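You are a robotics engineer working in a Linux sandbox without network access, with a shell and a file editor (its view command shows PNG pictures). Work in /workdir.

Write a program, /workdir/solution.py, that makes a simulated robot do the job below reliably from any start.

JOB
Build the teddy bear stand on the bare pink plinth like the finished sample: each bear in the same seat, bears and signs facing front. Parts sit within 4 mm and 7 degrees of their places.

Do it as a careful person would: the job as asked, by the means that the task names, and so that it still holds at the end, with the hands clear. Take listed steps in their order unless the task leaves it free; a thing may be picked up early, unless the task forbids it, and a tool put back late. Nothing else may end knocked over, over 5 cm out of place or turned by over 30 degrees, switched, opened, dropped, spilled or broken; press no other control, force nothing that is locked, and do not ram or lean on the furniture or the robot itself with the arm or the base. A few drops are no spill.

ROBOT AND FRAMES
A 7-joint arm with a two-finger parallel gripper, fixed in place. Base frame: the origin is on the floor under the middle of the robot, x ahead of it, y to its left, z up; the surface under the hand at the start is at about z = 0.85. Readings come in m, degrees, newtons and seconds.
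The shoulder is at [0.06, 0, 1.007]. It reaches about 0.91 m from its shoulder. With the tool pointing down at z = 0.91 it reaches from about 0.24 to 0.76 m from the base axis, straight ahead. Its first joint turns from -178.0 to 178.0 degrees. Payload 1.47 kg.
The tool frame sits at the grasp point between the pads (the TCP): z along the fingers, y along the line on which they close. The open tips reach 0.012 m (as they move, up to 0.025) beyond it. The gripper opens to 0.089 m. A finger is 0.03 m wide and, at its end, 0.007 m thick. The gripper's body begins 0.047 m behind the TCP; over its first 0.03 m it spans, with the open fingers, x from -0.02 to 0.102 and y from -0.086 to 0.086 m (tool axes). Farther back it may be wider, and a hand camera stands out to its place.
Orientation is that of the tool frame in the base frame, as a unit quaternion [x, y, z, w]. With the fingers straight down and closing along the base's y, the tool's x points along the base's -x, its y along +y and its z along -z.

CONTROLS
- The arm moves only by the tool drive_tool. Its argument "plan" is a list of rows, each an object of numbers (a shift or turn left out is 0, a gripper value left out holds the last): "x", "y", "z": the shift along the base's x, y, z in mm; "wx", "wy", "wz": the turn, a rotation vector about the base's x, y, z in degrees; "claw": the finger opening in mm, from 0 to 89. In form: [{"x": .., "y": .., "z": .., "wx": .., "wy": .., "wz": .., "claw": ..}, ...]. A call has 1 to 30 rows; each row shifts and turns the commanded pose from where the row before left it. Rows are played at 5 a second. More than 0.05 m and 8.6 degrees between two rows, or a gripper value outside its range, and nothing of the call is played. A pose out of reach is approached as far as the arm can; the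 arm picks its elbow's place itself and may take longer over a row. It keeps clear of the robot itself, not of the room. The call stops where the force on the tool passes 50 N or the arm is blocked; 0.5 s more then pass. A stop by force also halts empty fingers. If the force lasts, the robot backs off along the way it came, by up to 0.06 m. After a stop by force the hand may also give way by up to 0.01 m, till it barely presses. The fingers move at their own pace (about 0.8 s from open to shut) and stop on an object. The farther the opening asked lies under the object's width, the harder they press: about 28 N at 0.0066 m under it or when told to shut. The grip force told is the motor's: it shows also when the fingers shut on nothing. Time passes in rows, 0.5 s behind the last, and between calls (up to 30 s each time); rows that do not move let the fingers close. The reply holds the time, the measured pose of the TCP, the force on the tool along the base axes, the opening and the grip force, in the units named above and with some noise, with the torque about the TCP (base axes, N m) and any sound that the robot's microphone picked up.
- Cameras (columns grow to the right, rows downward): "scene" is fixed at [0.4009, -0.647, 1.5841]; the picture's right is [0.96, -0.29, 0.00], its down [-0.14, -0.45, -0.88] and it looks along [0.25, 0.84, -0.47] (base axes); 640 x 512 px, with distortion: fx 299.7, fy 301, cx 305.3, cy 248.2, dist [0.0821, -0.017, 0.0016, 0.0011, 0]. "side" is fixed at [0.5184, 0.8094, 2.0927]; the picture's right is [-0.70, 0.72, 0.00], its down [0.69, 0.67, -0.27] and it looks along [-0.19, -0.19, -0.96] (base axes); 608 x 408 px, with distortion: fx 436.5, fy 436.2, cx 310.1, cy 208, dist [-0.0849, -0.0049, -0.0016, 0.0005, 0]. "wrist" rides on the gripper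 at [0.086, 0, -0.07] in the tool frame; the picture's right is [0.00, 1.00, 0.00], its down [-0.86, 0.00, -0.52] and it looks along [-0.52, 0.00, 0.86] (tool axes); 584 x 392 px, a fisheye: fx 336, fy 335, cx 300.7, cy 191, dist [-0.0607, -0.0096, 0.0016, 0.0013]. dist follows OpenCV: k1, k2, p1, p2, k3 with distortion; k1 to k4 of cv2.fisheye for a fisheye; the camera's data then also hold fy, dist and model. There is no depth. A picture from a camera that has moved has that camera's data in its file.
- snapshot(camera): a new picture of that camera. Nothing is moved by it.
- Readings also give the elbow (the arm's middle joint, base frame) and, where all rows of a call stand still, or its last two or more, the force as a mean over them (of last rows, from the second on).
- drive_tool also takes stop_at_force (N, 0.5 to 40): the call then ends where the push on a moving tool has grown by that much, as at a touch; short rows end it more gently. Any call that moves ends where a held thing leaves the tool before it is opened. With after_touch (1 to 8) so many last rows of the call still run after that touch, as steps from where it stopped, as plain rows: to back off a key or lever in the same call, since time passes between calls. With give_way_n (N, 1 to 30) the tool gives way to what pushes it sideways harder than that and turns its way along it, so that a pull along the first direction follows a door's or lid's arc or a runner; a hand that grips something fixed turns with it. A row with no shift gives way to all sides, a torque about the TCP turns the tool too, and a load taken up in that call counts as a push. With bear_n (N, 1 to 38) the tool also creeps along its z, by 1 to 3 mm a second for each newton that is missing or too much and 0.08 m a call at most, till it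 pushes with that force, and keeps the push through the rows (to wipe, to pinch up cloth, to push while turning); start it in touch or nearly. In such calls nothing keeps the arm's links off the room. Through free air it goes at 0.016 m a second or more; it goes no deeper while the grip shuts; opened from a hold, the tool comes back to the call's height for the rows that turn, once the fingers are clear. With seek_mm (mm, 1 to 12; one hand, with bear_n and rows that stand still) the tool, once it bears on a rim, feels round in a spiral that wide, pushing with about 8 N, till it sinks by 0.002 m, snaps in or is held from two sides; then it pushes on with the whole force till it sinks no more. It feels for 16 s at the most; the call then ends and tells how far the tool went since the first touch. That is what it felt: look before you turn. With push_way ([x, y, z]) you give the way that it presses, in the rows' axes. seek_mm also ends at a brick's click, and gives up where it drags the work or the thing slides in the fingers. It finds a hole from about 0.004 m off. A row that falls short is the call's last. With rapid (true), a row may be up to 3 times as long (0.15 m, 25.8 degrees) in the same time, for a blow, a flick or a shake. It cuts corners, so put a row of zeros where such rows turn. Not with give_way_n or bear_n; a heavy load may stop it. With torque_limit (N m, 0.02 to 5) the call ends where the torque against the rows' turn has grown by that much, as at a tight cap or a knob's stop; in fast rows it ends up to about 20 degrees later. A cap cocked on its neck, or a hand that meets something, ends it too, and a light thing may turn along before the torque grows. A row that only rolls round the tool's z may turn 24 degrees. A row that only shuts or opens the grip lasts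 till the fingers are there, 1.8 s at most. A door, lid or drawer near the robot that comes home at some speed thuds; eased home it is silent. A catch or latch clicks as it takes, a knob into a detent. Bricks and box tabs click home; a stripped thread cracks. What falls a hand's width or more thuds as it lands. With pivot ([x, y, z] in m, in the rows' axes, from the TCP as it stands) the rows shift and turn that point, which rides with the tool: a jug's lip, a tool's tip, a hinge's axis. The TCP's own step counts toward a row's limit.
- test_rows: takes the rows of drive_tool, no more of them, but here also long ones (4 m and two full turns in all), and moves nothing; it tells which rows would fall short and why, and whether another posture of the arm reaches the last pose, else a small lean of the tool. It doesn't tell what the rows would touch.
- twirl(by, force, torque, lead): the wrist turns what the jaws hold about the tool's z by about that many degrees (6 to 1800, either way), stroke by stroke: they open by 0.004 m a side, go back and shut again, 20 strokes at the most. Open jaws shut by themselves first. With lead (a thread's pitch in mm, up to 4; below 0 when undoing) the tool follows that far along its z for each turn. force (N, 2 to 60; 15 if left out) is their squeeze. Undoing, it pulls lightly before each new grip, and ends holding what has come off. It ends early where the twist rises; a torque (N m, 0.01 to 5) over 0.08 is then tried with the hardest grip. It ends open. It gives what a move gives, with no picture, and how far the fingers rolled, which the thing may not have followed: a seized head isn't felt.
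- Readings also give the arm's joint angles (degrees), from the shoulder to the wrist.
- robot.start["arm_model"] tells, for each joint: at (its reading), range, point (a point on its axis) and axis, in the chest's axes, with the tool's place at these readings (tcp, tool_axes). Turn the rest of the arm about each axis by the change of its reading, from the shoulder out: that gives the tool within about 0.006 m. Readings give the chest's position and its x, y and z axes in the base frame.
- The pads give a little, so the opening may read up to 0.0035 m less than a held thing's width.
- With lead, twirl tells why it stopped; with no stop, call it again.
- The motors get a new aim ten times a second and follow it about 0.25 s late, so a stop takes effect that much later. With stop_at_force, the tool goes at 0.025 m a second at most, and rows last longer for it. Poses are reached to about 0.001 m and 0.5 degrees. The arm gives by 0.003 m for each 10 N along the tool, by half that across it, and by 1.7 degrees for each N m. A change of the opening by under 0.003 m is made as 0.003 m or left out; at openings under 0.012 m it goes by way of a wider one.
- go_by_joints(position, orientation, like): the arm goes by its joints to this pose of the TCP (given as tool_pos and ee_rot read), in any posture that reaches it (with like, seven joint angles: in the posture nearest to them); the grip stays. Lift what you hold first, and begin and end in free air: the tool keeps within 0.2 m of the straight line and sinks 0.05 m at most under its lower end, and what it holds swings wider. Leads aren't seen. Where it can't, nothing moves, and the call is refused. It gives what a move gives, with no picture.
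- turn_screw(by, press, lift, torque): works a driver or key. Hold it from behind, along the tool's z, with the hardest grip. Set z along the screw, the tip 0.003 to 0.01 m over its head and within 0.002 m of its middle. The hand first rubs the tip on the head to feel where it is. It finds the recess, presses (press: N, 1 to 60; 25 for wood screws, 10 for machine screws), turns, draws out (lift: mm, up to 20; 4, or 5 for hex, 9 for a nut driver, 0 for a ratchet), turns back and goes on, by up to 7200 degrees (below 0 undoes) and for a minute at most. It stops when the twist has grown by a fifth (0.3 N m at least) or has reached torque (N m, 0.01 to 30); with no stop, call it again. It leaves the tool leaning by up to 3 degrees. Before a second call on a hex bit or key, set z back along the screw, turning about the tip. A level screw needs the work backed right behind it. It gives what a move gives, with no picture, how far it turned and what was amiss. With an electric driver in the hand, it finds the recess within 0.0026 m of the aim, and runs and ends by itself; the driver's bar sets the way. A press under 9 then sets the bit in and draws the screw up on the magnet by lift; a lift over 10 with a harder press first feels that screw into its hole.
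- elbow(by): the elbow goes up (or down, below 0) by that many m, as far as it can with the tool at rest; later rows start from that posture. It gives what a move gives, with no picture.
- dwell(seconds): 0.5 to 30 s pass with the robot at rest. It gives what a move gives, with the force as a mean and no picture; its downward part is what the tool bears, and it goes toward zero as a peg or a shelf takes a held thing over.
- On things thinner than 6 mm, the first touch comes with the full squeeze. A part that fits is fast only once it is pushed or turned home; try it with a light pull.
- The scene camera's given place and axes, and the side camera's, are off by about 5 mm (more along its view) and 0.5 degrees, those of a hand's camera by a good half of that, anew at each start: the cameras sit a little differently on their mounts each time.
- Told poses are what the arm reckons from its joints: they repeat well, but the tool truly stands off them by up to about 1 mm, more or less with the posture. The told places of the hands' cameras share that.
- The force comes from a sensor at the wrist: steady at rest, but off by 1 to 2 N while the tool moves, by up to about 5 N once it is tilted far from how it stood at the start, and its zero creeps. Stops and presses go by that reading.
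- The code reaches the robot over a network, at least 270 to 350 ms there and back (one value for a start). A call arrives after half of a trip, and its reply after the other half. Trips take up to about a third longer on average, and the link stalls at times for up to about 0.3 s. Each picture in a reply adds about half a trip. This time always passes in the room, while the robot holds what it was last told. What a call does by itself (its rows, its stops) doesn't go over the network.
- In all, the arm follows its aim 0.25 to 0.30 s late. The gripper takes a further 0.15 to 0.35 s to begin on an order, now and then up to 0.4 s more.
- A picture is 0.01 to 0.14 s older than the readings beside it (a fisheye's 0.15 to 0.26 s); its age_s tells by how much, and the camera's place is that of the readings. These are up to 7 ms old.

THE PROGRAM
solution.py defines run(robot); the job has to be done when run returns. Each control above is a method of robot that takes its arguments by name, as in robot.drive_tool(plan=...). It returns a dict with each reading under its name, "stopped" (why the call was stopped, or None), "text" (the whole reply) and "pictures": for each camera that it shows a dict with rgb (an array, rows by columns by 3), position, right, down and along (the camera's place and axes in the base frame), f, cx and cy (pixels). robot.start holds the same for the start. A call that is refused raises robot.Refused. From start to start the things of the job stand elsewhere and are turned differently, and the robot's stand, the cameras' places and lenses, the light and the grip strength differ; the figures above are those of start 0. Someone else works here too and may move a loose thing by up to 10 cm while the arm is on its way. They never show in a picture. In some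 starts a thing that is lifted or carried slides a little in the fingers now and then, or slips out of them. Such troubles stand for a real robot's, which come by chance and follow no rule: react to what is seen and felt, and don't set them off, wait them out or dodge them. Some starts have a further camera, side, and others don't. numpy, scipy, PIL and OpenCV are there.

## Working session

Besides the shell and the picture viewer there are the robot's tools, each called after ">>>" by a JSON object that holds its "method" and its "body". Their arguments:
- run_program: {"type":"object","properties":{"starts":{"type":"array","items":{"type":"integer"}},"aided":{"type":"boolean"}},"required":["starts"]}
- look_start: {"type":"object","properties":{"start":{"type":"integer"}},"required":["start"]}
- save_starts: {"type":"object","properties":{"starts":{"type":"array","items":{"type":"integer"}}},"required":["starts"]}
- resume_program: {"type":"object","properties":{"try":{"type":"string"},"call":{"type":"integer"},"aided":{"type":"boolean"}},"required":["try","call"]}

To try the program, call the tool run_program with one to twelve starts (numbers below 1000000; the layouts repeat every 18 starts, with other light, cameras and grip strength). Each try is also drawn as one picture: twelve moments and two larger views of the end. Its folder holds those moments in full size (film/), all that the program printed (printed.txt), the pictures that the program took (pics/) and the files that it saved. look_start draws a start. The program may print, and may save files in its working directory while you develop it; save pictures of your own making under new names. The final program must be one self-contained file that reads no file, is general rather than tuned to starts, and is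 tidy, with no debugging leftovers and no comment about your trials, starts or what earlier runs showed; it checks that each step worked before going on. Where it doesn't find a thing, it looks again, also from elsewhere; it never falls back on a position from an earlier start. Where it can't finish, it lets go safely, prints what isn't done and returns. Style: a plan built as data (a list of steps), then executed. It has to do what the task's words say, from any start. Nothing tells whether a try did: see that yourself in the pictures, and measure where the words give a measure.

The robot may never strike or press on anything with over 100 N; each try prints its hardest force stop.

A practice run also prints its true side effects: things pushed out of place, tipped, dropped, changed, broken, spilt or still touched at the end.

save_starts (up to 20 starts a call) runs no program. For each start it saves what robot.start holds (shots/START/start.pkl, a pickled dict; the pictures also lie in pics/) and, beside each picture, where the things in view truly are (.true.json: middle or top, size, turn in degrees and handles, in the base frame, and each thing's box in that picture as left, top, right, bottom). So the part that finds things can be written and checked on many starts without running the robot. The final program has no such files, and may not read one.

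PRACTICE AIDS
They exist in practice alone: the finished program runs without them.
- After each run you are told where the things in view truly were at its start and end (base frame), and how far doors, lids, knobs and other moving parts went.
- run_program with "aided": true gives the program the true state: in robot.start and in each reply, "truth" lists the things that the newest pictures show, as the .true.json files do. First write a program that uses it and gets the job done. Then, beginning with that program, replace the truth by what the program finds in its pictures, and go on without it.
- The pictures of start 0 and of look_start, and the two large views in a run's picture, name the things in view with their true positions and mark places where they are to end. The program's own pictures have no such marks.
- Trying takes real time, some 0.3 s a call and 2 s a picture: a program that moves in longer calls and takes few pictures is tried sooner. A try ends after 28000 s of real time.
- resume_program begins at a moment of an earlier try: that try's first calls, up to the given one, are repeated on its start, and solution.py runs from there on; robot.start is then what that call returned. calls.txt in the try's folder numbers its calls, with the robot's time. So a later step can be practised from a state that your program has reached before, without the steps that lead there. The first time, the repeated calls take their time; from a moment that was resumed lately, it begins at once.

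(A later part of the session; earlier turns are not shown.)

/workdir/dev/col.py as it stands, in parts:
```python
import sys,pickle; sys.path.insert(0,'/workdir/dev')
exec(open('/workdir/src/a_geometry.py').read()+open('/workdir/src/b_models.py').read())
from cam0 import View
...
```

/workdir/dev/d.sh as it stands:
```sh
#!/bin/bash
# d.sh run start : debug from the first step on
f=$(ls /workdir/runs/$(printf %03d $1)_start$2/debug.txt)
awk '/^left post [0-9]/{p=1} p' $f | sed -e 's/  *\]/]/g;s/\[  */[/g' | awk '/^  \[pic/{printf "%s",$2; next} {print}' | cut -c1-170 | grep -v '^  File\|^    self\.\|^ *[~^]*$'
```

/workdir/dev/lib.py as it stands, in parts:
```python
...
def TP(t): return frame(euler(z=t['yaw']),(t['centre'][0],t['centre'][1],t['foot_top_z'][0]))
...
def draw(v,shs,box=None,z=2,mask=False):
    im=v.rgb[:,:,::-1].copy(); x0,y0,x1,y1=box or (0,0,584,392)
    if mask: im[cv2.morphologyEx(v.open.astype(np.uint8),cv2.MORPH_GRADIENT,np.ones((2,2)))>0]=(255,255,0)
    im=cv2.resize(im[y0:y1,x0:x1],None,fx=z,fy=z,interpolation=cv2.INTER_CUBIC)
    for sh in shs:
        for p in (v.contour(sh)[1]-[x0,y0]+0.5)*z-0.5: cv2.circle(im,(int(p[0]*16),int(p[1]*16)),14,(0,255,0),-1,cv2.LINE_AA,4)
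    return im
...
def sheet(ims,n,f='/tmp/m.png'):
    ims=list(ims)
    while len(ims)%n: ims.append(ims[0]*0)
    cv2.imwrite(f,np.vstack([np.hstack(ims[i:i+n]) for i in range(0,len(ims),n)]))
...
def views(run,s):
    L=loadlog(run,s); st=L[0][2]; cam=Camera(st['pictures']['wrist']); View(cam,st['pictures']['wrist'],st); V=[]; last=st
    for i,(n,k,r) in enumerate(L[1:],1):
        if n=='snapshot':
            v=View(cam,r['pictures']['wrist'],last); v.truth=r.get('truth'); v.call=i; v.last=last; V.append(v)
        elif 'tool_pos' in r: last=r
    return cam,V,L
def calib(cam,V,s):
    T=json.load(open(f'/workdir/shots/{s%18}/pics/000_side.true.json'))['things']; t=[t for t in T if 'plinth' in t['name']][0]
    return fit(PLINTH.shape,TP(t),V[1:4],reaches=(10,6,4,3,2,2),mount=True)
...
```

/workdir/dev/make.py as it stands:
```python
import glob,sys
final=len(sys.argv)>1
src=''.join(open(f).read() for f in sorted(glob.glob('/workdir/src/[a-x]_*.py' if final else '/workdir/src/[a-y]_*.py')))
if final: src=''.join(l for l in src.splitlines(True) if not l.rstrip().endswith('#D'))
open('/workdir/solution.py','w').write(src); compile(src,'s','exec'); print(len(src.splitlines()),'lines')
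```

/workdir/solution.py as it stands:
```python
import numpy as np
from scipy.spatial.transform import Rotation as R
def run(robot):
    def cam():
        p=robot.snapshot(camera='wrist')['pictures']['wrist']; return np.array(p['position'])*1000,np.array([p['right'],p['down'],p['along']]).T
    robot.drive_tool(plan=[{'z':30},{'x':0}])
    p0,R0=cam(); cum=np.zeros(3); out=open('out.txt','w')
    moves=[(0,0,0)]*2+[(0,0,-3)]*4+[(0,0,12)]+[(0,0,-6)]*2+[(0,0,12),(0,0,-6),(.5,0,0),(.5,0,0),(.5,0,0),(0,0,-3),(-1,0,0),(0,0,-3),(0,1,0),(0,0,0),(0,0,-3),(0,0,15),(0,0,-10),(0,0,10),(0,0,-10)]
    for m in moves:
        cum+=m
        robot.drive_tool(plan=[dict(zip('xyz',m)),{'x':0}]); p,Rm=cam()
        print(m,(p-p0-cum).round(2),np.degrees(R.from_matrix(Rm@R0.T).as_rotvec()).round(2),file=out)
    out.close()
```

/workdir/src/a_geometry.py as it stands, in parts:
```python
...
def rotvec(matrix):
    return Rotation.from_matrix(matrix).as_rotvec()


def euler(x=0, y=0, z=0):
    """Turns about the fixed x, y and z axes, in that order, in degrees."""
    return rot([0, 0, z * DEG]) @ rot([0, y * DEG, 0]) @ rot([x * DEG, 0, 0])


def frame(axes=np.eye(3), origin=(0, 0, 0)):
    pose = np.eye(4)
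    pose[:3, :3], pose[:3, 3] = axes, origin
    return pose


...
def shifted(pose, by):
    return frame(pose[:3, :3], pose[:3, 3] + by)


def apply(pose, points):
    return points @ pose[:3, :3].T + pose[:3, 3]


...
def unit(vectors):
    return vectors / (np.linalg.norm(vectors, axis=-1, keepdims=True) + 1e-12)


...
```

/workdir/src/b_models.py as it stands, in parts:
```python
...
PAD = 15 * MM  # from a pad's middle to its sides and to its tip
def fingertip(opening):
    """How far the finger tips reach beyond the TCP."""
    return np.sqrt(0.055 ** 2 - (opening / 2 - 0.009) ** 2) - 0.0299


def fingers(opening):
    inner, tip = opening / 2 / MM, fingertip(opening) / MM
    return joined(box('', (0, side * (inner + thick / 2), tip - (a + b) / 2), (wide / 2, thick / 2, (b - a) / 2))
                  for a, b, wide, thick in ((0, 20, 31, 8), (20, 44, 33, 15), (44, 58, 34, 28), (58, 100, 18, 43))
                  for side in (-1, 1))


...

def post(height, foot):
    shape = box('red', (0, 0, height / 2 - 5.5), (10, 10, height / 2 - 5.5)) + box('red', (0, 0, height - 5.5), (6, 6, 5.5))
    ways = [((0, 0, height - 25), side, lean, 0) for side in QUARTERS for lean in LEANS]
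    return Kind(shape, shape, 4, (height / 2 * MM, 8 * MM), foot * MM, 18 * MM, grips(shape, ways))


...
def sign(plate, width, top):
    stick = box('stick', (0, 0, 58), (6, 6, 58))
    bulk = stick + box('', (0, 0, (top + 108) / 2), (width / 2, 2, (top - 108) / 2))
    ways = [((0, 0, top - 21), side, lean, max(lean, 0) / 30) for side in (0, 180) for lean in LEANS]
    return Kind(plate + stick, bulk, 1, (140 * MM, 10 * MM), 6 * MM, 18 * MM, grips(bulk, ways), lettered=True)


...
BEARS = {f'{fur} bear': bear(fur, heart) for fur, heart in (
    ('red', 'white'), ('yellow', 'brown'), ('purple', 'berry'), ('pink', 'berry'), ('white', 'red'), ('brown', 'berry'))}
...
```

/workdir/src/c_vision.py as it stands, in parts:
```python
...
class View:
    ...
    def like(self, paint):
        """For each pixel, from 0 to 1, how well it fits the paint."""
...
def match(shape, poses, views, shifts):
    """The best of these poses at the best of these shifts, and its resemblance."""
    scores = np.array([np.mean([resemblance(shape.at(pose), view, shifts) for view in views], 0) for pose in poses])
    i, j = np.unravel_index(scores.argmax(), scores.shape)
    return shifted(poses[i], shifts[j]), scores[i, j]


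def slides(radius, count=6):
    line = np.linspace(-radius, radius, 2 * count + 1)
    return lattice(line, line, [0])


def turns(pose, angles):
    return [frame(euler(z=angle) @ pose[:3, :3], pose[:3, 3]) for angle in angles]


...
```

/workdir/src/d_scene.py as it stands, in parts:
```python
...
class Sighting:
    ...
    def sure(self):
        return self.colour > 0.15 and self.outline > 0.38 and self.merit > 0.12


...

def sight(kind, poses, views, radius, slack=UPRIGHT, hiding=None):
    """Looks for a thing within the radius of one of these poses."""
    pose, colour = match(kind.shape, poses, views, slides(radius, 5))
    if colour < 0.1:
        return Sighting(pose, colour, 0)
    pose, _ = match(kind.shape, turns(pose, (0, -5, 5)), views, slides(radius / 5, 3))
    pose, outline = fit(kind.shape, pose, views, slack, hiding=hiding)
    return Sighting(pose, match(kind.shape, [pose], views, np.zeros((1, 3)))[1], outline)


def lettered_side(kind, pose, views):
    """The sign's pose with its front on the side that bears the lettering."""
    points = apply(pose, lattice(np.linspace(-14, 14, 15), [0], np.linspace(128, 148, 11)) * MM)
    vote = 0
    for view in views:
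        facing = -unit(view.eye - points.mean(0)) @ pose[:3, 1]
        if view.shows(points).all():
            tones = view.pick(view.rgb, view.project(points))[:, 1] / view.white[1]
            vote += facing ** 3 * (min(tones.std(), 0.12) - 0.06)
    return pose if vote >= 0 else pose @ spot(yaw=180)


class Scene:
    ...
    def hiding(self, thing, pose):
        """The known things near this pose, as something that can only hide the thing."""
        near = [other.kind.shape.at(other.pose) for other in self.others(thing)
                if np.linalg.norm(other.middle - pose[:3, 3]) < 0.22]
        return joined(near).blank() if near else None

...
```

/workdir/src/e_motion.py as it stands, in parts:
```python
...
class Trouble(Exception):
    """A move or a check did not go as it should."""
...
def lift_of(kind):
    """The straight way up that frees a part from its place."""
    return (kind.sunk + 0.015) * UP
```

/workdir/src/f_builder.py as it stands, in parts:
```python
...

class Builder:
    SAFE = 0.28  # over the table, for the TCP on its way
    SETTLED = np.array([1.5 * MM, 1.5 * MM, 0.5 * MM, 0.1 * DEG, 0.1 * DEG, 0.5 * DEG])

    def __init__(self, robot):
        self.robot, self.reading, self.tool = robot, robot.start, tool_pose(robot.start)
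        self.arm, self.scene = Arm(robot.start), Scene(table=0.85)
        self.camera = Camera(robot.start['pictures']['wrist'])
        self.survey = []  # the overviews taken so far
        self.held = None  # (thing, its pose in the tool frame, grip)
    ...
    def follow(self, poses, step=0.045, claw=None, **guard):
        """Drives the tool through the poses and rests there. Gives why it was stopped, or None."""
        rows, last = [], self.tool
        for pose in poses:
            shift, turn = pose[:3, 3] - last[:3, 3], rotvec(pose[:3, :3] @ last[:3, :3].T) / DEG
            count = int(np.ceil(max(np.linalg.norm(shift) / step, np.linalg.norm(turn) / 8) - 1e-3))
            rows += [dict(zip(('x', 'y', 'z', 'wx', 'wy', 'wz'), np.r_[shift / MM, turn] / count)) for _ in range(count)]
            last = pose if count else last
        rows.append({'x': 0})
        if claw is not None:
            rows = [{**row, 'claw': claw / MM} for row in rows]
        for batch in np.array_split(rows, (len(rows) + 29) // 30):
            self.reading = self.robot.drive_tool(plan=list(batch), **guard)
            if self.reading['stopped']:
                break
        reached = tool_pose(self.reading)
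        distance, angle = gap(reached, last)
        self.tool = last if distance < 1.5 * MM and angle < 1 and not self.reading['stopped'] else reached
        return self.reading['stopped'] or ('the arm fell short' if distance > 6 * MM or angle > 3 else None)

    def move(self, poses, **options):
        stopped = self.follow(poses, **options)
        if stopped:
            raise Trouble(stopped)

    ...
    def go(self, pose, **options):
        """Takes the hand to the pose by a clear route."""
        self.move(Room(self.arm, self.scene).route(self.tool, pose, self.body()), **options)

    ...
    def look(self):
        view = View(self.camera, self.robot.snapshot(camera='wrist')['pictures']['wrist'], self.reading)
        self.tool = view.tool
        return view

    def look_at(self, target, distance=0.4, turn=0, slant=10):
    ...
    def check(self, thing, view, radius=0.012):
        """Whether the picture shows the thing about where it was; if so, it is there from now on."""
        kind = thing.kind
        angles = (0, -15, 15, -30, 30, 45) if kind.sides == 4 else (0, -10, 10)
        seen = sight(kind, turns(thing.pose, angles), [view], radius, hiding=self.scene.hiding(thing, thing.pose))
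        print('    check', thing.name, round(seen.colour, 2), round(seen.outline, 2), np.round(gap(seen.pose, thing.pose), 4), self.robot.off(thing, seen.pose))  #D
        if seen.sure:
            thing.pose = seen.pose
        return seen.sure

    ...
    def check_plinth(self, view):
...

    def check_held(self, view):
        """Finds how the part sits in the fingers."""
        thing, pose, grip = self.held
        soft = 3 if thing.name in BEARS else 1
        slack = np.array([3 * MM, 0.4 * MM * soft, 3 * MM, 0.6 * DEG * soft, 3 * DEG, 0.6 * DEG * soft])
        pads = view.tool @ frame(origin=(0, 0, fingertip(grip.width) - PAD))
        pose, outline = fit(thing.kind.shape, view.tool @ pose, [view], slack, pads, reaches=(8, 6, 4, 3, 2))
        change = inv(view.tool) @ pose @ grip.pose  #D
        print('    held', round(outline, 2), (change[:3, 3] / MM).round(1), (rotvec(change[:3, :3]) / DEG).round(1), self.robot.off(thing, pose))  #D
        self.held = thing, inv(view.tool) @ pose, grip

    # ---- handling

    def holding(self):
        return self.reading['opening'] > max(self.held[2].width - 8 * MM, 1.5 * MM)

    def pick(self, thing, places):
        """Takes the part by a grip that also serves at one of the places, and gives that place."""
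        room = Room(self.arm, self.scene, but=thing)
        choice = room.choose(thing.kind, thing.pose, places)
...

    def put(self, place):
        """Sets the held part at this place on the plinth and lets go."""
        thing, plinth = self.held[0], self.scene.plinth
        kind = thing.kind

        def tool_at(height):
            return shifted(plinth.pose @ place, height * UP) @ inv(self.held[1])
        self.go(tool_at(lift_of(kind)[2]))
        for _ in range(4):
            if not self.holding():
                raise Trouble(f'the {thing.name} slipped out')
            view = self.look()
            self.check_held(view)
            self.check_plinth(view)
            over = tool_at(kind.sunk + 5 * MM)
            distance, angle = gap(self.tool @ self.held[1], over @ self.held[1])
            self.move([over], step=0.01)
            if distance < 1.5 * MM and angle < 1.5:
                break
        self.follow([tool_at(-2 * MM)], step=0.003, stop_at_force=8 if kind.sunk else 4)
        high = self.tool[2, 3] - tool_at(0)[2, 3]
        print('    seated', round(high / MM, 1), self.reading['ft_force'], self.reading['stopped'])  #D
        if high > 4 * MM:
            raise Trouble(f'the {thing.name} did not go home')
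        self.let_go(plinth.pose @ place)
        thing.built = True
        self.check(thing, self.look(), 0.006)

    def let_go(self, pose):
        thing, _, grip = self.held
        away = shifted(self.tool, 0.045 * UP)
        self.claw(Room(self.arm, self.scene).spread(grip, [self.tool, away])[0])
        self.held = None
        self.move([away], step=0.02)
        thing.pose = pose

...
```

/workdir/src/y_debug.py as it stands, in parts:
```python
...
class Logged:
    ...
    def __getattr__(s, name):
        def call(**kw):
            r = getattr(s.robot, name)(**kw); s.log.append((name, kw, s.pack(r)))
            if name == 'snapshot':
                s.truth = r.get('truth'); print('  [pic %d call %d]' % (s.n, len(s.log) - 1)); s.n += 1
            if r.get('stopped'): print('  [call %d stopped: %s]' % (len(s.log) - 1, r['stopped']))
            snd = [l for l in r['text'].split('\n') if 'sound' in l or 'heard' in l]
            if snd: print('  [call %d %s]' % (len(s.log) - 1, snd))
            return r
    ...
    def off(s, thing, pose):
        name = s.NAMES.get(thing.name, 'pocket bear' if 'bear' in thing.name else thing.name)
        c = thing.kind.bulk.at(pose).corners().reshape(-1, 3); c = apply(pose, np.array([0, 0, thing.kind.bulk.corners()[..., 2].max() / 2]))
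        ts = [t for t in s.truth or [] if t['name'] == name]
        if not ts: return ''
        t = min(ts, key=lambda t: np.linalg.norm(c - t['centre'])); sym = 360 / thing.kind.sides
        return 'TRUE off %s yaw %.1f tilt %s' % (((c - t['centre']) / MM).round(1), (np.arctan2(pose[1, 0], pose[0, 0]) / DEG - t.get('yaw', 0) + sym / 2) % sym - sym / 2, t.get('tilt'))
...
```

```bash
cd /workdir && python - <<'EOF'
p='src/b_models.py'; s=open(p).read()
s=s.replace('''def post(height, foot):
    shape = box('red', (0, 0, height / 2 - 5.5), (10, 10, height / 2 - 5.5)) + box('red', (0, 0, height - 5.5), (6, 6, 5.5))
''','''def rod(paint, bottom, top, width):
    return box(paint, (0, 0, (bottom + top) / 2), (width / 2, width / 2, (top - bottom) / 2))


def post(height, foot):
    shape = (rod('red', 2.3, height - 11, 20) + rod('red', 0, 8, 15.4)
             + rod('red', height - 12, height - 2.2, 12) + rod('red', height - 8, height, 7.6))
''')
s=s.replace("    stick = box('stick', (0, 0, 58), (6, 6, 58))\n","    stick = rod('stick', 2.2, 116, 12) + rod('stick', 0, 8, 7.6)\n")
open(p,'w').write(s)

p='src/f_builder.py'; s=open(p).read()
old=s[s.index("        rows, last = [], self.tool\n"):s.index("        rows.append({'x': 0})")]
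new='''        rows, last = [], self.tool
        for pose in poses:
            shift, turn = pose[:3, 3] - last[:3, 3], rotvec(pose[:3, :3] @ last[:3, :3].T) / DEG
            count = int(np.ceil(max(np.linalg.norm(shift) / step, np.linalg.norm(turn) / 8) - 1e-3))
            rows += [dict(zip(('x', 'y', 'z', 'wx', 'wy', 'wz'), np.round(np.r_[shift / MM, turn] / count, 3)))
                     for _ in range(count)]
            last = pose if count else last
'''
s=s.replace(old,new)
s=s.replace('''        self.tool = view.tool
        return view
''','''        self.tool = shifted(view.tool, 0.6 * (self.tool - view.tool)[:3, 3])
        return view
''')
old=s[s.index("    def check_held(self, view):"):s.index("    # ---- handling")]
new='''    def check_held(self, view):
        """Finds how the part sits in the fingers."""
        thing, pose, grip = self.held
        soft = 3 if thing.name in BEARS else 1
        slack = np.array([3 * MM, 0.5 * MM * soft, 0.3 * MM, 0.4 * DEG * soft, 1.5 * DEG * soft, 0.4 * DEG * soft])
        pads = apply(view.tool, np.array([0, 0, fingertip(grip.width) - PAD]))
        across = view.tool[:3, 1]
        about = frame(np.array([unit(np.cross(across, UP)), across, UP]).T, pads)
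        pose, outline = fit(thing.kind.shape, view.tool @ inv(grip.pose), [view], slack, about, reaches=(8, 6, 4, 3, 2))
        change = inv(about) @ pose @ grip.pose @ inv(view.tool) @ about  #D
        print('    held', round(outline, 2), (change[:3, 3] / MM).round(1), (rotvec(change[:3, :3]) / DEG).round(1), self.robot.off(thing, pose))  #D
        self.held = thing, inv(view.tool) @ pose, grip

'''
s=s.replace(old,new)
old=s[s.index("    def put(self, place):"):s.index("    def let_go(self, pose):")]
new='''    def line_up(self, place, height):
        """Brings the held part to this height over its place on the plinth, guided by the camera."""
        thing = self.held[0]
        skew = min(0.9, 0.5 * MM / thing.kind.bulk.half[0, 0] / DEG)
        for _ in range(5):
            if not self.holding():
                raise Trouble(f'the {thing.name} slipped out')
            view = self.look()
            self.check_held(view)
            self.check_plinth(view)
            part, goal = self.tool @ self.held[1], shifted(self.scene.plinth.pose @ place, height * UP)
            distance, angle = gap(part, goal)
            if distance < 2.5 * MM and angle < skew:
                break
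            self.move([goal @ inv(self.held[1]) if angle > skew else shifted(self.tool, (goal - part)[:3, 3])], step=0.01)
        return shifted(self.tool, (goal - self.tool @ self.held[1])[:3, 3])

    def put(self, place):
        """Sets the held part at this place on the plinth and lets go."""
        thing, plinth = self.held[0], self.scene.plinth
        kind = thing.kind
        height = kind.sunk + 3 * MM
        self.go(shifted(plinth.pose @ place, lift_of(kind)) @ inv(self.held[1]))
        for aside in HOPS:
            over = shifted(self.line_up(place, height), aside)
            self.follow([over, shifted(over, -(height + 3 * MM) * UP)], step=0.003, stop_at_force=6 if kind.sunk else 4)
            high = self.tool[2, 3] - over[2, 3] + height
            print('    seated', round(high / MM, 1), self.reading['ft_force'], aside / MM)  #D
            if high < 4 * MM:
                break
            self.move([shifted(self.tool, (height - high) * UP)])
        else:
            raise Trouble(f'the {thing.name} did not go home')
        self.let_go(plinth.pose @ place)
        thing.built = True
        self.check(thing, self.look(), 0.006)

'''
s=s.replace(old,new)
s=s.replace('''class Builder:
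''','''HOPS = [radius * MM * euler(z=angle)[0] for radius, count in ((0, 3), (0.9, 5), (1.8, 8))
        for angle in np.arange(count) * 360 / count]  # where to try a part that meets the rim of its hole


class Builder:
''')
open(p,'w').write(s)
p='src/y_debug.py'; s=open(p).read()
s=s.replace("(len(s.log) - 1, r['stopped']))","(len(s.log) - 1, r['stopped'][:45]))")
open(p,'w').write(s)
EOF
sed -i "s/np.round(gap(seen.pose, thing.pose), 4), self/'moved %.1f mm %.1f deg' % tuple(np.array(gap(seen.pose, thing.pose)) * [1000, 1]), self/" src/f_builder.py
python dev/make.py
```

```text
1306 lines
```

>>> {"method": "run_program", "body": {"starts": [0], "aided": true}}

```text
start 0: the program ran to its end; ended at 120 s after 73 calls; force stops 0; side effects: none; picture: runs/017_start0/film.png
truly, at the start (base frame, m): bear stand plinth middle [0.286, 0.435, 0.863], turned -49.0 degrees; short post middle [0.338, 0.719, 0.887], turned 58.0 degrees; short post middle [0.355, 0.565, 0.887], turned 158.0 degrees; tall post middle [0.092, 0.643, 0.92], turned -45.0 degrees; long step middle [0.028, 0.578, 0.856], turned -49.0 degrees; square step middle [0.674, 0.068, 0.856], turned 59.0 degrees; heart sign middle [0.169, 0.651, 0.936], turned -45.0 degrees; sale sign middle [0.101, 0.719, 0.943], turned -45.0 degrees; pocket bear middle [0.538, 0.075, 0.887], turned -31.0 degrees; pocket bear middle [0.572, 0.277, 0.887], turned -25.0 degrees; pocket bear middle [0.367, 0.237, 0.887], turned -29.0 degrees; pocket bear middle [0.627, 0.182, 0.887], turned -53.0 degrees; pocket bear middle [0.454, 0.196, 0.887], turned -79.0 degrees; pocket bear middle [0.507, 0.349, 0.887], turned -26.0 degrees; little teddy bear middle [0.539, 0.495, 0.907]; little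 teddy bear middle [0.671, 0.378, 0.907]
truly, at the end (base frame, m): bear stand plinth middle [0.286, 0.435, 0.863], turned -49.0 degrees; short post middle [0.233, 0.502, 0.895], turned 41.0 degrees; short post middle [0.355, 0.565, 0.887], turned 158.0 degrees; tall post middle [0.092, 0.643, 0.92], turned -45.0 degrees; long step middle [0.028, 0.578, 0.856], turned -49.0 degrees; square step middle [0.674, 0.068, 0.856], turned 59.0 degrees; heart sign middle [0.169, 0.651, 0.936], turned -45.0 degrees; sale sign middle [0.101, 0.719, 0.943], turned -45.0 degrees; pocket bear middle [0.538, 0.075, 0.887], turned -31.0 degrees; pocket bear middle [0.572, 0.277, 0.887], turned -25.0 degrees; pocket bear middle [0.367, 0.237, 0.887], turned -29.0 degrees; pocket bear middle [0.627, 0.182, 0.887], turned -53.0 degrees; pocket bear middle [0.454, 0.196, 0.887], turned -79.0 degrees; pocket bear middle [0.507, 0.349, 0.887], turned -26.0 degrees; little teddy bear middle [0.539, 0.495, 0.907]; post holder middle [0.112, 0.662, 0.862], turned -45.0 degrees
cpu 15 pics 22 Trouble('the right post is not where it was')
```

```bash
cd /workdir; dev/d.sh 17 0
```

```text
left post 65.7
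    grip 0.09 [0.0113 0.012] lean 16 w 0.02 roll [-13, -30]
    route 0.0 1.13 0.01
15    check left post 0.5 0.55 moved 0.5 mm 1.6 deg TRUE off [-0.8 -0.6 -0.4] yaw 0.0 tilt 0
16    check left post 0.63 0.81 moved 0.8 mm 0.0 deg TRUE off [-1.3 -1.3 -0.6] yaw 0.1 tilt 0
    grip 0.0202 0.02 28.5 [-0.1, 0.4, 0.7]
    route 0.025 0.966 0.01
17    held 0.86 [-0.5  0.1  0.] [0.2  0.9 -0.1] TRUE off [-0.3 -1.5 -0.2] yaw 0.1 tilt 0
    plinth 0.72 [-0.3 -0.4  0.4] 0.06
18    held 0.96 [-0.4 -0.1 -0.] [0.3  0.8 -0.1] TRUE off [-1.1 -1.3 -0.7] yaw 0.1 tilt 0
    plinth 0.72 [-0.2  0.1  0.2] 0.03
  [call 62 stopped: stopped in row 6: the force on the tool chang]
    seated 14.8 [0.2, 0.2, 0.5] [0. 0. 0.]
19    held 0.89 [-0.4  0.  -0.] [0.2  0.9 -0.1] TRUE off [-0.4 -1.2 -0.3] yaw 0.1 tilt 0
    plinth 0.72 [0.2  0.1 -0.] 0.02
  [call 65 stopped: stopped in row 10: the force on the tool chan]
    seated -0.2 [0.7, 0.4, 1.4] [-0. -0.  0.]
20    check left post 0.66 0.71 moved 0.3 mm 1.0 deg TRUE off [-1.1 -1.3 -0.6] yaw -0.9 tilt 0
right post 110.9
    grip 0.03 [0.012 0.012] lean 8 w 0.02 roll [5, -12]
    route 0.025 1.13 0.01
    route 0.0 1.13 0.01
21    check right post 0.36 0.37 moved 11.2 mm 19.9 deg TRUE off [-4.5 -10.   -0.3] yaw -20.0 tilt 0
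Traceback (most recent call last):
<run_path>.Trouble: the right post is not where it was
```

```bash
cd /workdir && grep post runs/017_start0/debug.txt | head -8; python - <<'EOF'
exec(open('/workdir/dev/lib.py').read())
cam,V,L=views(17,0); pl,_=calib(cam,V,0)
ims=[]
t=[t for t in V[21].truth if t['name']=='short post' and t['centre'][0]>0.3 and t['centre'][1]<.6][0]
ims.append(draw(V[21],[SHORT_POST.shape.at(TP(t))],(200,100,400,300),z=3))
ims.append(draw(V[21],[],(200,100,400,300),z=3))
ims.append(cv2.resize(cv2.cvtColor((V[21].like('red')[100:300,200:400]*255).astype(np.uint8),8),None,fx=3,fy=3))
for i in (18,19,20): ims.append(draw(V[i],[],(200,150,400,350),z=3))
sheet(ims,3)
EOF
```

```text
    left post [0.338 0.718 0.887] 0.58 0.84
    right post [0.634 0.182 0.887] 0.41 0.27
    right post [0.354 0.566 0.887] 0.55 0.92
    tall post [0.726 0.606 0.92 ] 0.05 0
    tall post [0.634 0.358 0.92 ] 0.06 0
    tall post [0.626 0.182 0.92 ] 0.18 0.19
    tall post [0.098 1.09  0.92 ] -0.05 0
    tall post [0.202 0.982 0.92 ] -0.09 0
```

View /tmp/m.png

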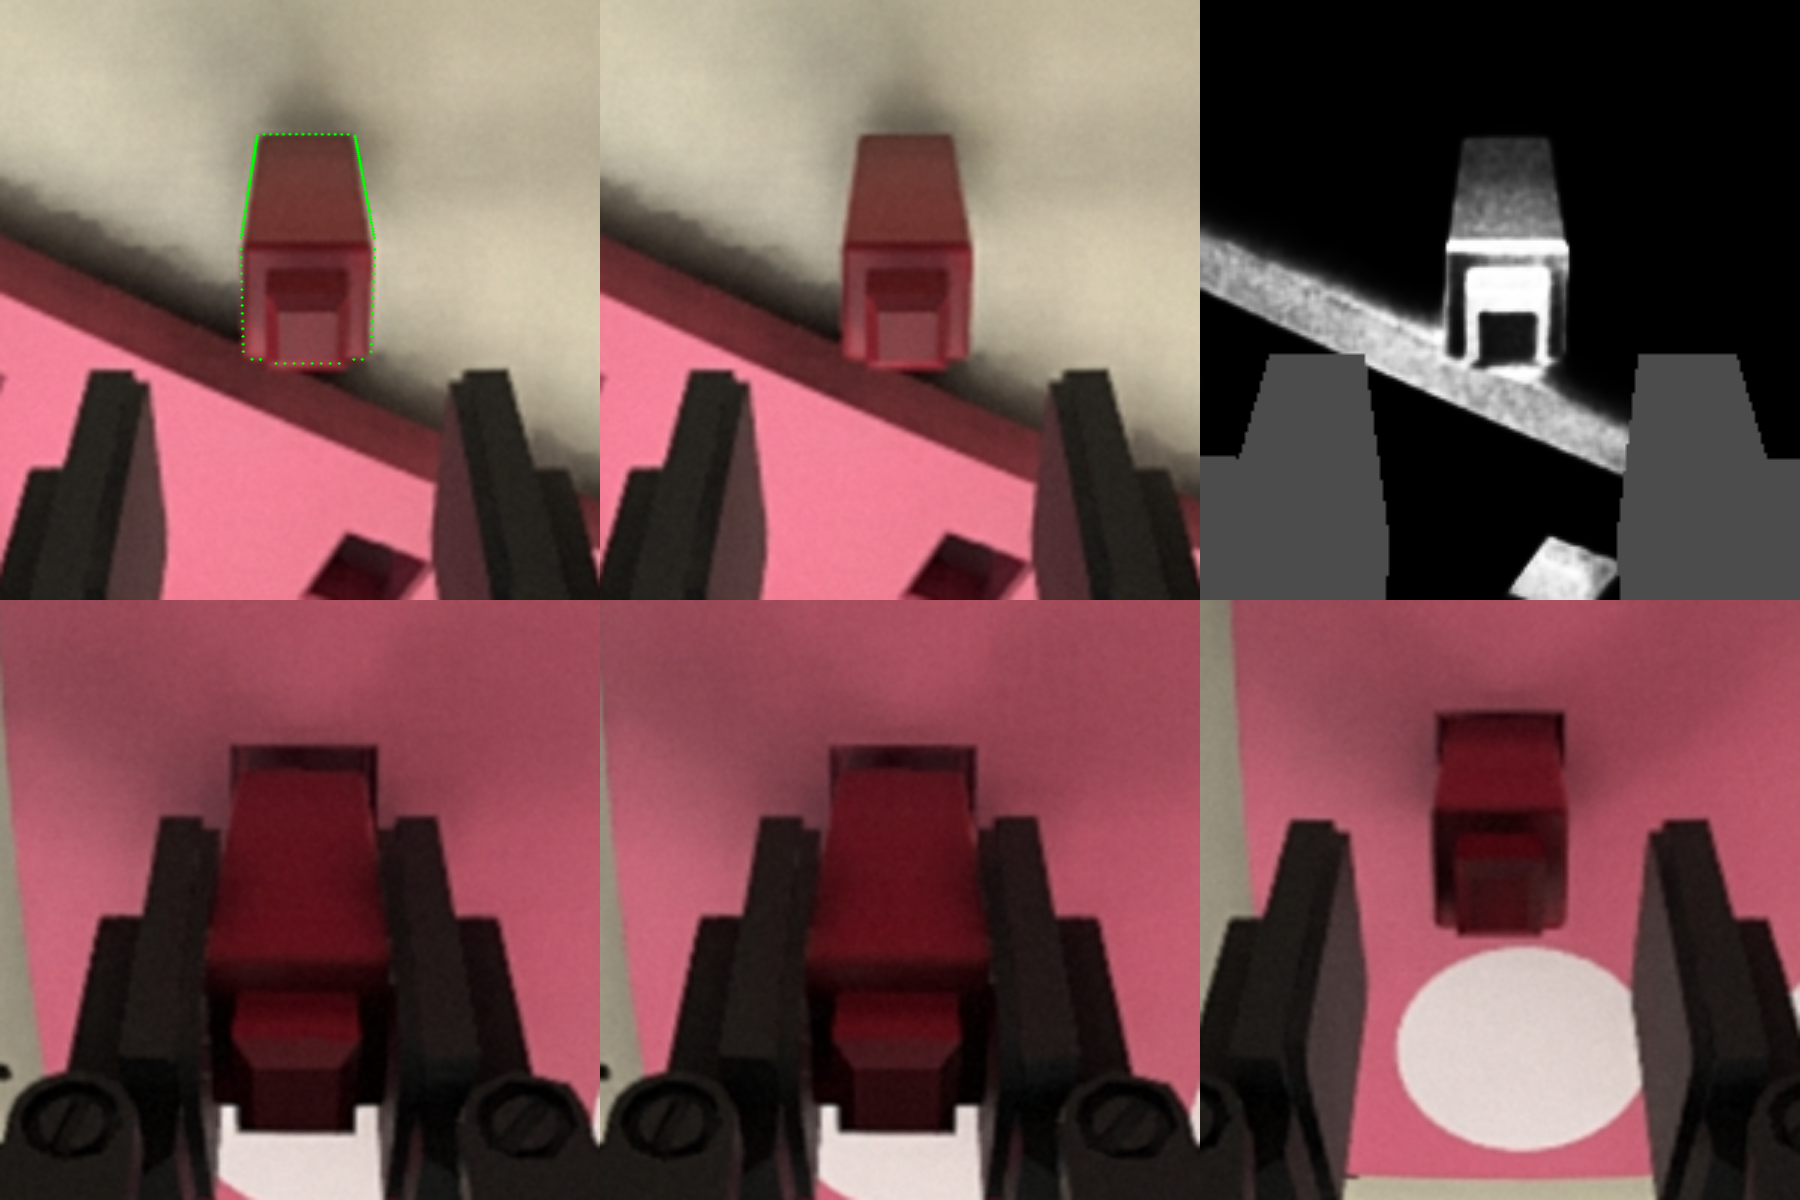

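```bash
cd /workdir && python - <<'EOF'
p='src/d_scene.py'; s=open(p).read()
old=s[s.index("def sight(kind, poses"):s.index("def lettered_side(")]
new='''def judge(kind, pose, views, slack=UPRIGHT, hiding=None):
    """Fits a thing to the pictures from this pose on."""
    pose, outline = fit(kind.shape, pose, views, slack, hiding=hiding)
    return Sighting(pose, match(kind.shape, [pose], views, np.zeros((1, 3)))[1], outline)


def sight(kind, poses, views, radius, slack=UPRIGHT, hiding=None):
    """Looks for a thing within the radius of one of these poses."""
    pose, colour = match(kind.shape, poses, views, slides(radius, 5))
    if colour < 0.1:
        return Sighting(pose, colour, 0)
    pose, _ = match(kind.shape, turns(pose, (0, -5, 5)), views, slides(radius / 5, 3))
    return judge(kind, pose, views, slack, hiding)


'''
s=s.replace(old,new)
s=s.replace('''        return self.colour > 0.15 and self.outline > 0.38 and self.merit > 0.12
''','''        return self.colour > 0.15 and self.outline > 0.38 and self.merit > 0.12 or self.colour > 0 and self.outline > 0.7
''')
open(p,'w').write(s)
p='src/f_builder.py'; s=open(p).read()
s=s.replace('''        seen = sight(kind, turns(thing.pose, angles), [view], radius, hiding=self.scene.hiding(thing, thing.pose))
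''','''        hiding = self.scene.hiding(thing, thing.pose)
        seen = max(judge(kind, thing.pose, [view], hiding=hiding), sight(kind, turns(thing.pose, angles), [view], radius, hiding=hiding),
                   key=lambda seen: seen.outline + seen.colour / 2)
''')
open(p,'w').write(s)
EOF
python dev/make.py
```

```text
1313 lines
```

>>> {"method": "run_program", "body": {"starts": [0], "aided": true}}

```text
start 0: the program ran to its end; ended at 200 s after 119 calls; force stops 0; side effects: none; picture: runs/018_start0/film.png
truly, at the start (base frame, m): bear stand plinth middle [0.286, 0.435, 0.863], turned -49.0 degrees; short post middle [0.338, 0.719, 0.887], turned 58.0 degrees; short post middle [0.355, 0.565, 0.887], turned 158.0 degrees; tall post middle [0.092, 0.643, 0.92], turned -45.0 degrees; long step middle [0.028, 0.578, 0.856], turned -49.0 degrees; square step middle [0.674, 0.068, 0.856], turned 59.0 degrees; heart sign middle [0.169, 0.651, 0.936], turned -45.0 degrees; sale sign middle [0.101, 0.719, 0.943], turned -45.0 degrees; pocket bear middle [0.538, 0.075, 0.887], turned -31.0 degrees; pocket bear middle [0.572, 0.277, 0.887], turned -25.0 degrees; pocket bear middle [0.367, 0.237, 0.887], turned -29.0 degrees; pocket bear middle [0.627, 0.182, 0.887], turned -53.0 degrees; pocket bear middle [0.454, 0.196, 0.887], turned -79.0 degrees; pocket bear middle [0.507, 0.349, 0.887], turned -26.0 degrees; little teddy bear middle [0.539, 0.495, 0.907]; little teddy bear middle [0.671, 0.378, 0.907]
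truly, at the end (base frame, m): bear stand plinth middle [0.286, 0.435, 0.863], turned -49.0 degrees; short post middle [0.233, 0.502, 0.895], turned 41.0 degrees; short post middle [0.345, 0.373, 0.895], turned 131.0 degrees; tall post middle [0.093, 0.643, 0.92], turned -45.0 degrees; long step middle [0.289, 0.438, 0.927], turned -49.0 degrees; square step middle [0.674, 0.068, 0.856], turned 59.0 degrees; heart sign middle [0.169, 0.651, 0.936], turned -45.0 degrees; sale sign middle [0.101, 0.719, 0.943], turned -45.0 degrees; pocket bear middle [0.538, 0.075, 0.887], turned -31.0 degrees; pocket bear middle [0.572, 0.277, 0.887], turned -25.0 degrees; pocket bear middle [0.367, 0.237, 0.887], turned -29.0 degrees; pocket bear middle [0.627, 0.182, 0.887], turned -53.0 degrees; pocket bear middle [0.477, 0.299, 0.872], turned -58.0 degrees; pocket bear middle [0.507, 0.35, 0.887], turned -27.0 degrees; little teddy bear middle [0.539, 0.495, 0.907]; little teddy bear middle [0.671, 0.378, 0.907]
cpu 17 pics 34 Trouble('stopped in row 8: the held thing left the tool; the commanded pose is now the measured one')
```

```bash
cd /workdir; dev/d.sh 18 0
```

```text
left post 61.7
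    grip 0.1 [0.0112 0.012] lean 16 w 0.02 roll [-13, -30]
    route 0.0 1.129 0.01
14    check left post 0.49 0.55 moved 0.6 mm 2.2 deg TRUE off [-0.8 -0.9 -0.4] yaw 0.5 tilt 0
15    check left post 0.58 0.8 moved 1.3 mm 0.2 deg TRUE off [-1.5 -2.  -0.6] yaw 0.3 tilt 0
    grip 0.0202 0.02 27.7 [-0.1, 0.2, 0.4]
    route 0.025 0.966 0.01
16    held 0.87 [-0.8  0.1 -0.] [0.1  1.1 -0.] TRUE off [-0.9 -1.7 -1.3] yaw 0.2 tilt 0
    plinth 0.72 [-0.5 -0.4  0.4] 0.08
17    held 0.86 [-0.8  0.1 -0.] [-0.1  1.1 -0.] TRUE off [-0.8 -1.5 -0.8] yaw 0.2 tilt 1
    plinth 0.71 [0.1 0.2 0.2] 0.04
  [call 59 stopped: stopped in row 10: the force on the tool chan]
    seated -0.2 [-0.3, 0.2, 0.9] [0. 0. 0.]
18    check left post 0.65 0.81 moved 0.6 mm 0.2 deg TRUE off [-1.3 -0.7 -0.6] yaw 0.0 tilt 0
right post 103.2
    grip 0.03 [0.012 0.012] lean 8 w 0.02 roll [5, -12]
    route 0.025 1.13 0.01
    route 0.0 1.13 0.01
19    check right post 0.29 0.65 moved 0.8 mm 0.1 deg TRUE off [-0.2 -0.6 -0.3] yaw -0.1 tilt 0
20    check right post 0.7 0.89 moved 0.3 mm 0.6 deg TRUE off [-0.2 -0.4 -0.4] yaw 0.5 tilt 0
    grip 0.0202 0.02 28.2 [0.3, 0.2, 0.0]
    route 0.025 0.967 0.01
21    held 0.93 [0.5 -0.2  0.1] [-0.2  1.   0.] TRUE off [-1.2 -1.3 -0.5] yaw -0.5 tilt 0
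    plinth 0.85 [-0.4  0.1 -0.2] 0.13
22    held 0.86 [0.7 0.  0.1] [-0.   1.3 -0.] TRUE off [-1.  -1.  -1.2] yaw -0.2 tilt 1
    plinth 0.83 [-0.  -0.4 -0.1] 0.01
    seated 0.1 [0.9, 0.5, 4.9] [0. 0. 0.]
23    check right post 0.59 0.78 moved 0.2 mm 0.3 deg TRUE off [-1.5 -0.9 -0.7] yaw 0.4 tilt 0
long step 134.7
    grip 0.15 [0.012 0.012] lean 8 w 0.058 roll [38, 69]
    route 0.025 1.13 0.01
    route 0.0 1.13 0.01
24    check long step 0.65 1.0 moved 0.8 mm 0.0 deg TRUE off [-0.1 -0.3 -0.4] yaw 0.4 tilt 0
25    check long step 0.31 0.92 moved 0.3 mm 0.1 deg TRUE off [0.2 -0.3 -0.2] yaw 0.4 tilt 0
    grip 0.058 0.058 27.7 [-0.1, 0.1, 3.9]
    route 0.075 0.976 0.01
26    held 0.94 [0.4 -0.1  0.] [0.  -0.5  0.1] TRUE off [0.  -0.9 -0.1] yaw 0.0 tilt 0
    plinth 0.89 [1.1 0.7 0.4] 0.02
27    held 0.96 [0.4 -0.1  0.] [-0.  -0.5  0.1] TRUE off [0.3 -1.  -0.1] yaw 0.0 tilt 0
    plinth 0.86 [0.1 0.1 0.1] 0.09
28    held 0.96 [0.4 -0.1  0.] [-0.  -0.5  0.1] TRUE off [0.1 -0.1 -0.5] yaw 0.1 tilt 1
    plinth 0.87 [-0.  -0.2 -0.] 0.04
29    held 0.96 [0.4 -0.1  0.] [0.  -0.5  0.1] TRUE off [0.7  0.  -0.1] yaw 0.1 tilt 0
    plinth 0.86 [-0.2  0.4 -0.1] 0.11
30    held 0.95 [0.3 -0.1  0.] [-0.  -0.5  0.1] TRUE off [0.2 -0.7  0.4] yaw 0.1 tilt 0
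    plinth 0.88 [0.1 0.1 0.] 0.01
  [call 104 stopped: stopped in row 7: the force on the tool chang]
    seated 0.2 [0.2, -0.1, 0.7] [0. 0. 0.]
31    check long step 0.55 0.91 moved 0.3 mm 0.2 deg TRUE off [-0.3 -0.2 -0.5] yaw -0.0 tilt 0
yellow bear 176.6
    grip 0.03 [0.012 0.012] lean 8 w 0.0423 roll [-17, -24]
    route 0.0 1.13 0.01
    route 0.0 1.13 0.01
32    check yellow bear 0.69 0.83 moved 1.5 mm 1.4 deg TRUE off [-0.6 -0.3 -1.] yaw 0.1 tilt 0
33    check yellow bear 0.69 0.86 moved 0.3 mm 0.2 deg TRUE off [-0.7 -0.5 -0.9] yaw -0.1 tilt 0
    grip 0.0432 0.0423 28.0 [-0.3, 0.1, 0.1]
    route 0.1 1.039 0.0067
  [call 119 stopped: stopped in row 8: the held thing left the too]
  [call 119 ['heard: thud']]
Traceback (most recent call last):
<run_path>.Trouble: stopped in row 8: the held thing left the tool; the commanded pose is now the measured one
```

```bash
cd /workdir && python - <<'EOF'
exec(open('/workdir/dev/lib.py').read())
cam,V,L=views(18,0)
for n,k,r in L[-4:]:
    print(n,[np.array([row.get(c,0) for c in ('x','y','z','wx','wy','wz','claw')]).round(1).tolist() for row in k['plan']]); print(r['text'][:420])
ims=[V[i].rgb[:,:,::-1] for i in (32,33)]
f=sorted(glob.glob('/workdir/runs/018_start0/film/*'))[-1]; im=cv2.imread(f); ims.append(cv2.resize(im[180:380,100:400],(584,392)))
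sheet(ims,3)
EOF
```

```text
drive_tool [[-0.2, 0.2, 0.5, -0.3, 0.0, -0.3, 0.0], [0, 0, 0, 0, 0, 0, 0]]
clock: 193.2
tool_pos: [0.4564, 0.1957, 0.9184]
ee_rot: [0.993, 0.093, 0.069, -0.005]
ft_force: [-0.2, 0.1, -0.3]
torque: [-0.02, -0.04, 0.0]
opening: 0.0583
grasp_force: 0.0
joint angles: [26.9, -6.8, 0.3, 135.1, -3.3, 44.3, 18.7]
elbow: [0.075, 0.0082, 1.3039]
joints allow a turn about the tool's z of: [160.0, -190.0]
chest position: [0.0001, -0.0, 1.0071]
chest axes: [[1.0, 0.0, 0.0], [0.0, 1.0, 0.0], [0.0, 0.0, 1
drive_tool [[0.0, 0.0, 0.0, 0.0, 0.0, 0.0, 0.0]]
clock: 195.4
tool_pos: [0.4564, 0.1958, 0.9186]
ee_rot: [0.993, 0.093, 0.069, -0.005]
ft_force: [-0.3, 0.1, 0.1]
mean force: [-0.25, 0.09, 0.03]
torque: [-0.01, -0.04, 0.0]
opening: 0.0432
grasp_force: 28.0
joint angles: [26.9, -6.9, 0.3, 135.1, -3.3, 44.3, 18.7]
elbow: [0.075, 0.0082, 1.3039]
joints allow a turn about the tool's z of: [160.0, -190.0]
chest position: [0.0001, -0.0, 1.0071]
chest axes: [[1.0, 0.0, 0.0
drive_tool [[0.0, 0.0, 7.5, 0.0, 0.0, 0.0, 0.0], [0.0, 0.0, 7.5, 0.0, 0.0, 0.0, 0.0], [0, 0, 0, 0, 0, 0, 0]]
clock: 196.9
tool_pos: [0.456, 0.1962, 0.9334]
ee_rot: [0.993, 0.093, 0.069, -0.005]
ft_force: [-0.2, 0.4, -0.6]
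torque: [-0.06, -0.04, -0.01]
opening: 0.0432
grasp_force: 27.3
joint angles: [26.9, -8.1, 0.4, 133.7, -3.1, 46.9, 18.6]
elbow: [0.0691, 0.0049, 1.3041]
joints allow a turn about the tool's z of: [160.0, -200.0]
chest position: [0.0001, -0.0, 1.0071]
chest axes: [[1.0, 0.0, 0.0], [0.0, 1.0, 0.0], [0.0, 0.0
drive_tool [[0.0, 0.0, 21.1, 0.0, 0.0, 0.0, 0.0], [0.0, 0.0, 21.1, 0.0, 0.0, 0.0, 0.0], [0.0, 0.0, 21.1, 0.0, 0.0, 0.0, 0.0], [0.0, 0.0, 21.1, 0.0, 0.0, 0.0, 0.0], [0.0, 0.0, 21.1, 0.0, 0.0, 0.0, 0.0], [-12.0, 21.9, 0.0, -0.0, 0.0, 2.5, 0.0], [-13.3, 21.2, 0.0, -0.0, 0.0, 2.5, 0.0], [-14.4, 20.4, 0.0, -0.0, 0.0, 2.5, 0.0], [-15.5, 19.5, 0.0, -0.0, 0.0, 2.5, 0.0], [-16.6, 18.6, 0.0, -0.0, 0.0, 2.5, 0.0], [-17.6, 17.6, 0.0, -0.0, 0.0, 2.5, 0.0], [-18.6, 16.6, 0.0, -0.0, 0.0, 2.5, 0.0], [-19.5, 15.5, 0.0, -0.0, 0.0, 2.5, 0.0], [-20.3, 14.3, 0.0, -0.0, 0.0, 2.5, 0.0], [-21.1, 13.2, 0.0, -0.0, 0.0, 2.5, 0.0], [-21.8, 11.9, 0.0, -0.0, 0.0, 2.5, 0.0], [-22.4, 10.7, 0.0, -0.0, 0.0, 2.5, 0.0], [0.0, 0.0, -19.8, -0.0, 0.0, 0.0, 0.0], [0.0, 0.0, -19.8, 0.0, -0.0, 0.0, 0.0], [0.0, 0.0, -19.8, 0.0, -0.0, -0.0, 0.0], [0.0, 0.0, -19.8, 0.0, -0.0, 0.0, 0.0], [0, 0, 0, 0, 0, 0, 0]]
clock: 199.8
tool_pos: [0.4294, 0.2418, 1.0392]
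ee_rot: [0.987, 0.142, 0.071, -0.008]
ft_force: [0.0, 0.0, 0.5]
torque: [-0.01, 0.01, 0.01]
opening: 0.0176
grasp_force: 2.5
joint angles: [29.5, -13.5, 4.5, 121.2, -1.8, 64.5, 18.3]
elbow: [0.043, -0.005, 1.3038]
joints allow a turn about the tool's z of: [160.0, -200.0]
chest position: [0.0001, -0.0, 1.0071]
chest axes: [[1.0, 0.0, 0.0], [0.0, 1.0, 0.0], [0.0, 0.0, 1.
```

View /tmp/m.png

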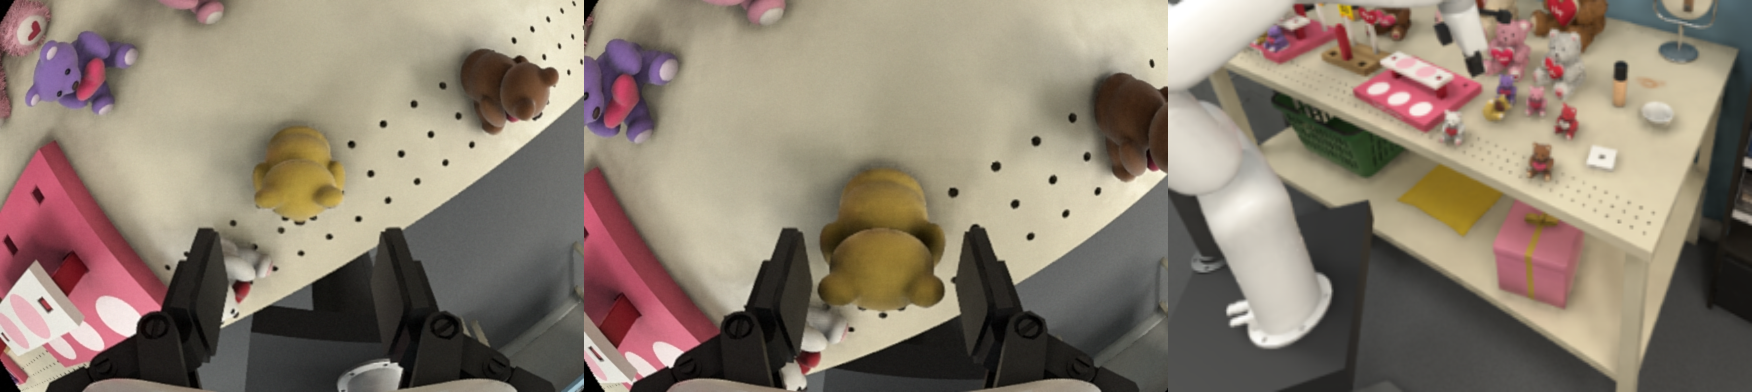

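```bash
cd /workdir && cat > solution.py <<'EOF'
import numpy as np
def run(robot):
    out=open('out.txt','w')
    def d(tag,r):
        t=[t for t in robot.snapshot(camera='wrist').get('truth') or [] if t['name']=='pocket bear']
        t=min(t,key=lambda t:np.linalg.norm(np.array(t['centre'])-r['tool_pos']))
        print(tag,r['clock'],r['opening'],r['grasp_force'],r['stopped'],(np.array(t['centre'])-r['tool_pos']).round(4),t['yaw'],t['tilt'],file=out,flush=True)
    d('wait',robot.dwell(seconds=1))
    d('wait',robot.dwell(seconds=8))
    d('up',robot.drive_tool(plan=[{'z':21.1}]*5+[{'x':0}]))
    d('side',robot.drive_tool(plan=[{'x':-12,'y':22,'wz':2.5}]*4+[{'x':0}]))
    d('back',robot.drive_tool(plan=[{'x':24,'y':-44,'wz':-5}]*2+[{'x':0}]))
    d('down',robot.drive_tool(plan=[{'z':-45}]*2+[{'x':0}]))
    d('upside',robot.drive_tool(plan=[{'z':45}]*2+[{'x':-12,'y':22,'wz':2.5}]*8+[{'x':0}]))
EOF
```

```text
(no output)
```

>>> {"method": "resume_program", "body": {"try": "018_start0", "call": 118, "aided": true}}

```text
start 0: the program crashed; ended at 214 s after 9 calls; force stops 0; side effects: none; picture: runs/019_start0/film.png
truly, at the start (base frame, m): bear stand plinth middle [0.286, 0.435, 0.863], turned -49.0 degrees; short post middle [0.338, 0.719, 0.887], turned 58.0 degrees; short post middle [0.355, 0.565, 0.887], turned 158.0 degrees; tall post middle [0.092, 0.643, 0.92], turned -45.0 degrees; long step middle [0.028, 0.578, 0.856], turned -49.0 degrees; square step middle [0.674, 0.068, 0.856], turned 59.0 degrees; heart sign middle [0.169, 0.651, 0.936], turned -45.0 degrees; sale sign middle [0.101, 0.719, 0.943], turned -45.0 degrees; pocket bear middle [0.538, 0.075, 0.887], turned -31.0 degrees; pocket bear middle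 [0.572, 0.277, 0.887], turned -25.0 degrees; pocket bear middle [0.367, 0.237, 0.887], turned -29.0 degrees; pocket bear middle [0.627, 0.182, 0.887], turned -53.0 degrees; pocket bear middle [0.454, 0.196, 0.887], turned -79.0 degrees; pocket bear middle [0.507, 0.349, 0.887], turned -26.0 degrees; little teddy bear middle [0.539, 0.495, 0.907]; little teddy bear middle [0.671, 0.378, 0.907]
truly, at the end (base frame, m): bear stand plinth middle [0.286, 0.435, 0.863], turned -49.0 degrees; short post middle [0.233, 0.502, 0.895], turned 41.0 degrees; short post middle [0.345, 0.373, 0.895], turned 131.0 degrees; tall post middle [0.093, 0.643, 0.92], turned -45.0 degrees; long step middle [0.289, 0.438, 0.927], turned -49.0 degrees; square step middle [0.674, 0.068, 0.856], turned 59.0 degrees; heart sign middle [0.169, 0.651, 0.936], turned -45.0 degrees; sale sign middle [0.101, 0.719, 0.943], turned -45.0 degrees; pocket bear middle [0.538, 0.075, 0.887], turned -31.0 degrees; pocket bear middle [0.572, 0.277, 0.887], turned -25.0 degrees; pocket bear middle [0.367, 0.237, 0.887], turned -29.0 degrees; pocket bear middle [0.627, 0.182, 0.887], turned -53.0 degrees; pocket bear middle [0.403, 0.272, 0.872], turned 53.0 degrees; pocket bear middle [0.507, 0.349, 0.887], turned -26.0 degrees; little teddy bear middle [0.539, 0.495, 0.907]; little teddy bear middle [0.671, 0.378, 0.907]
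Traceback (most recent call last):
  File "solution.py", line 12, in run
    d('back',robot.drive_tool(plan=[{'x':24,'y':-44,'wz':-5}]*2+[{'x':0}]))
             ~~~~~~~~~~~~~~~~^^^^^^^^^^^^^^^^^^^^^^^^^^^^^^^^^^^^^^^^^^^^^
Refused: row 1 steps farther than a row can; nothing moved
```

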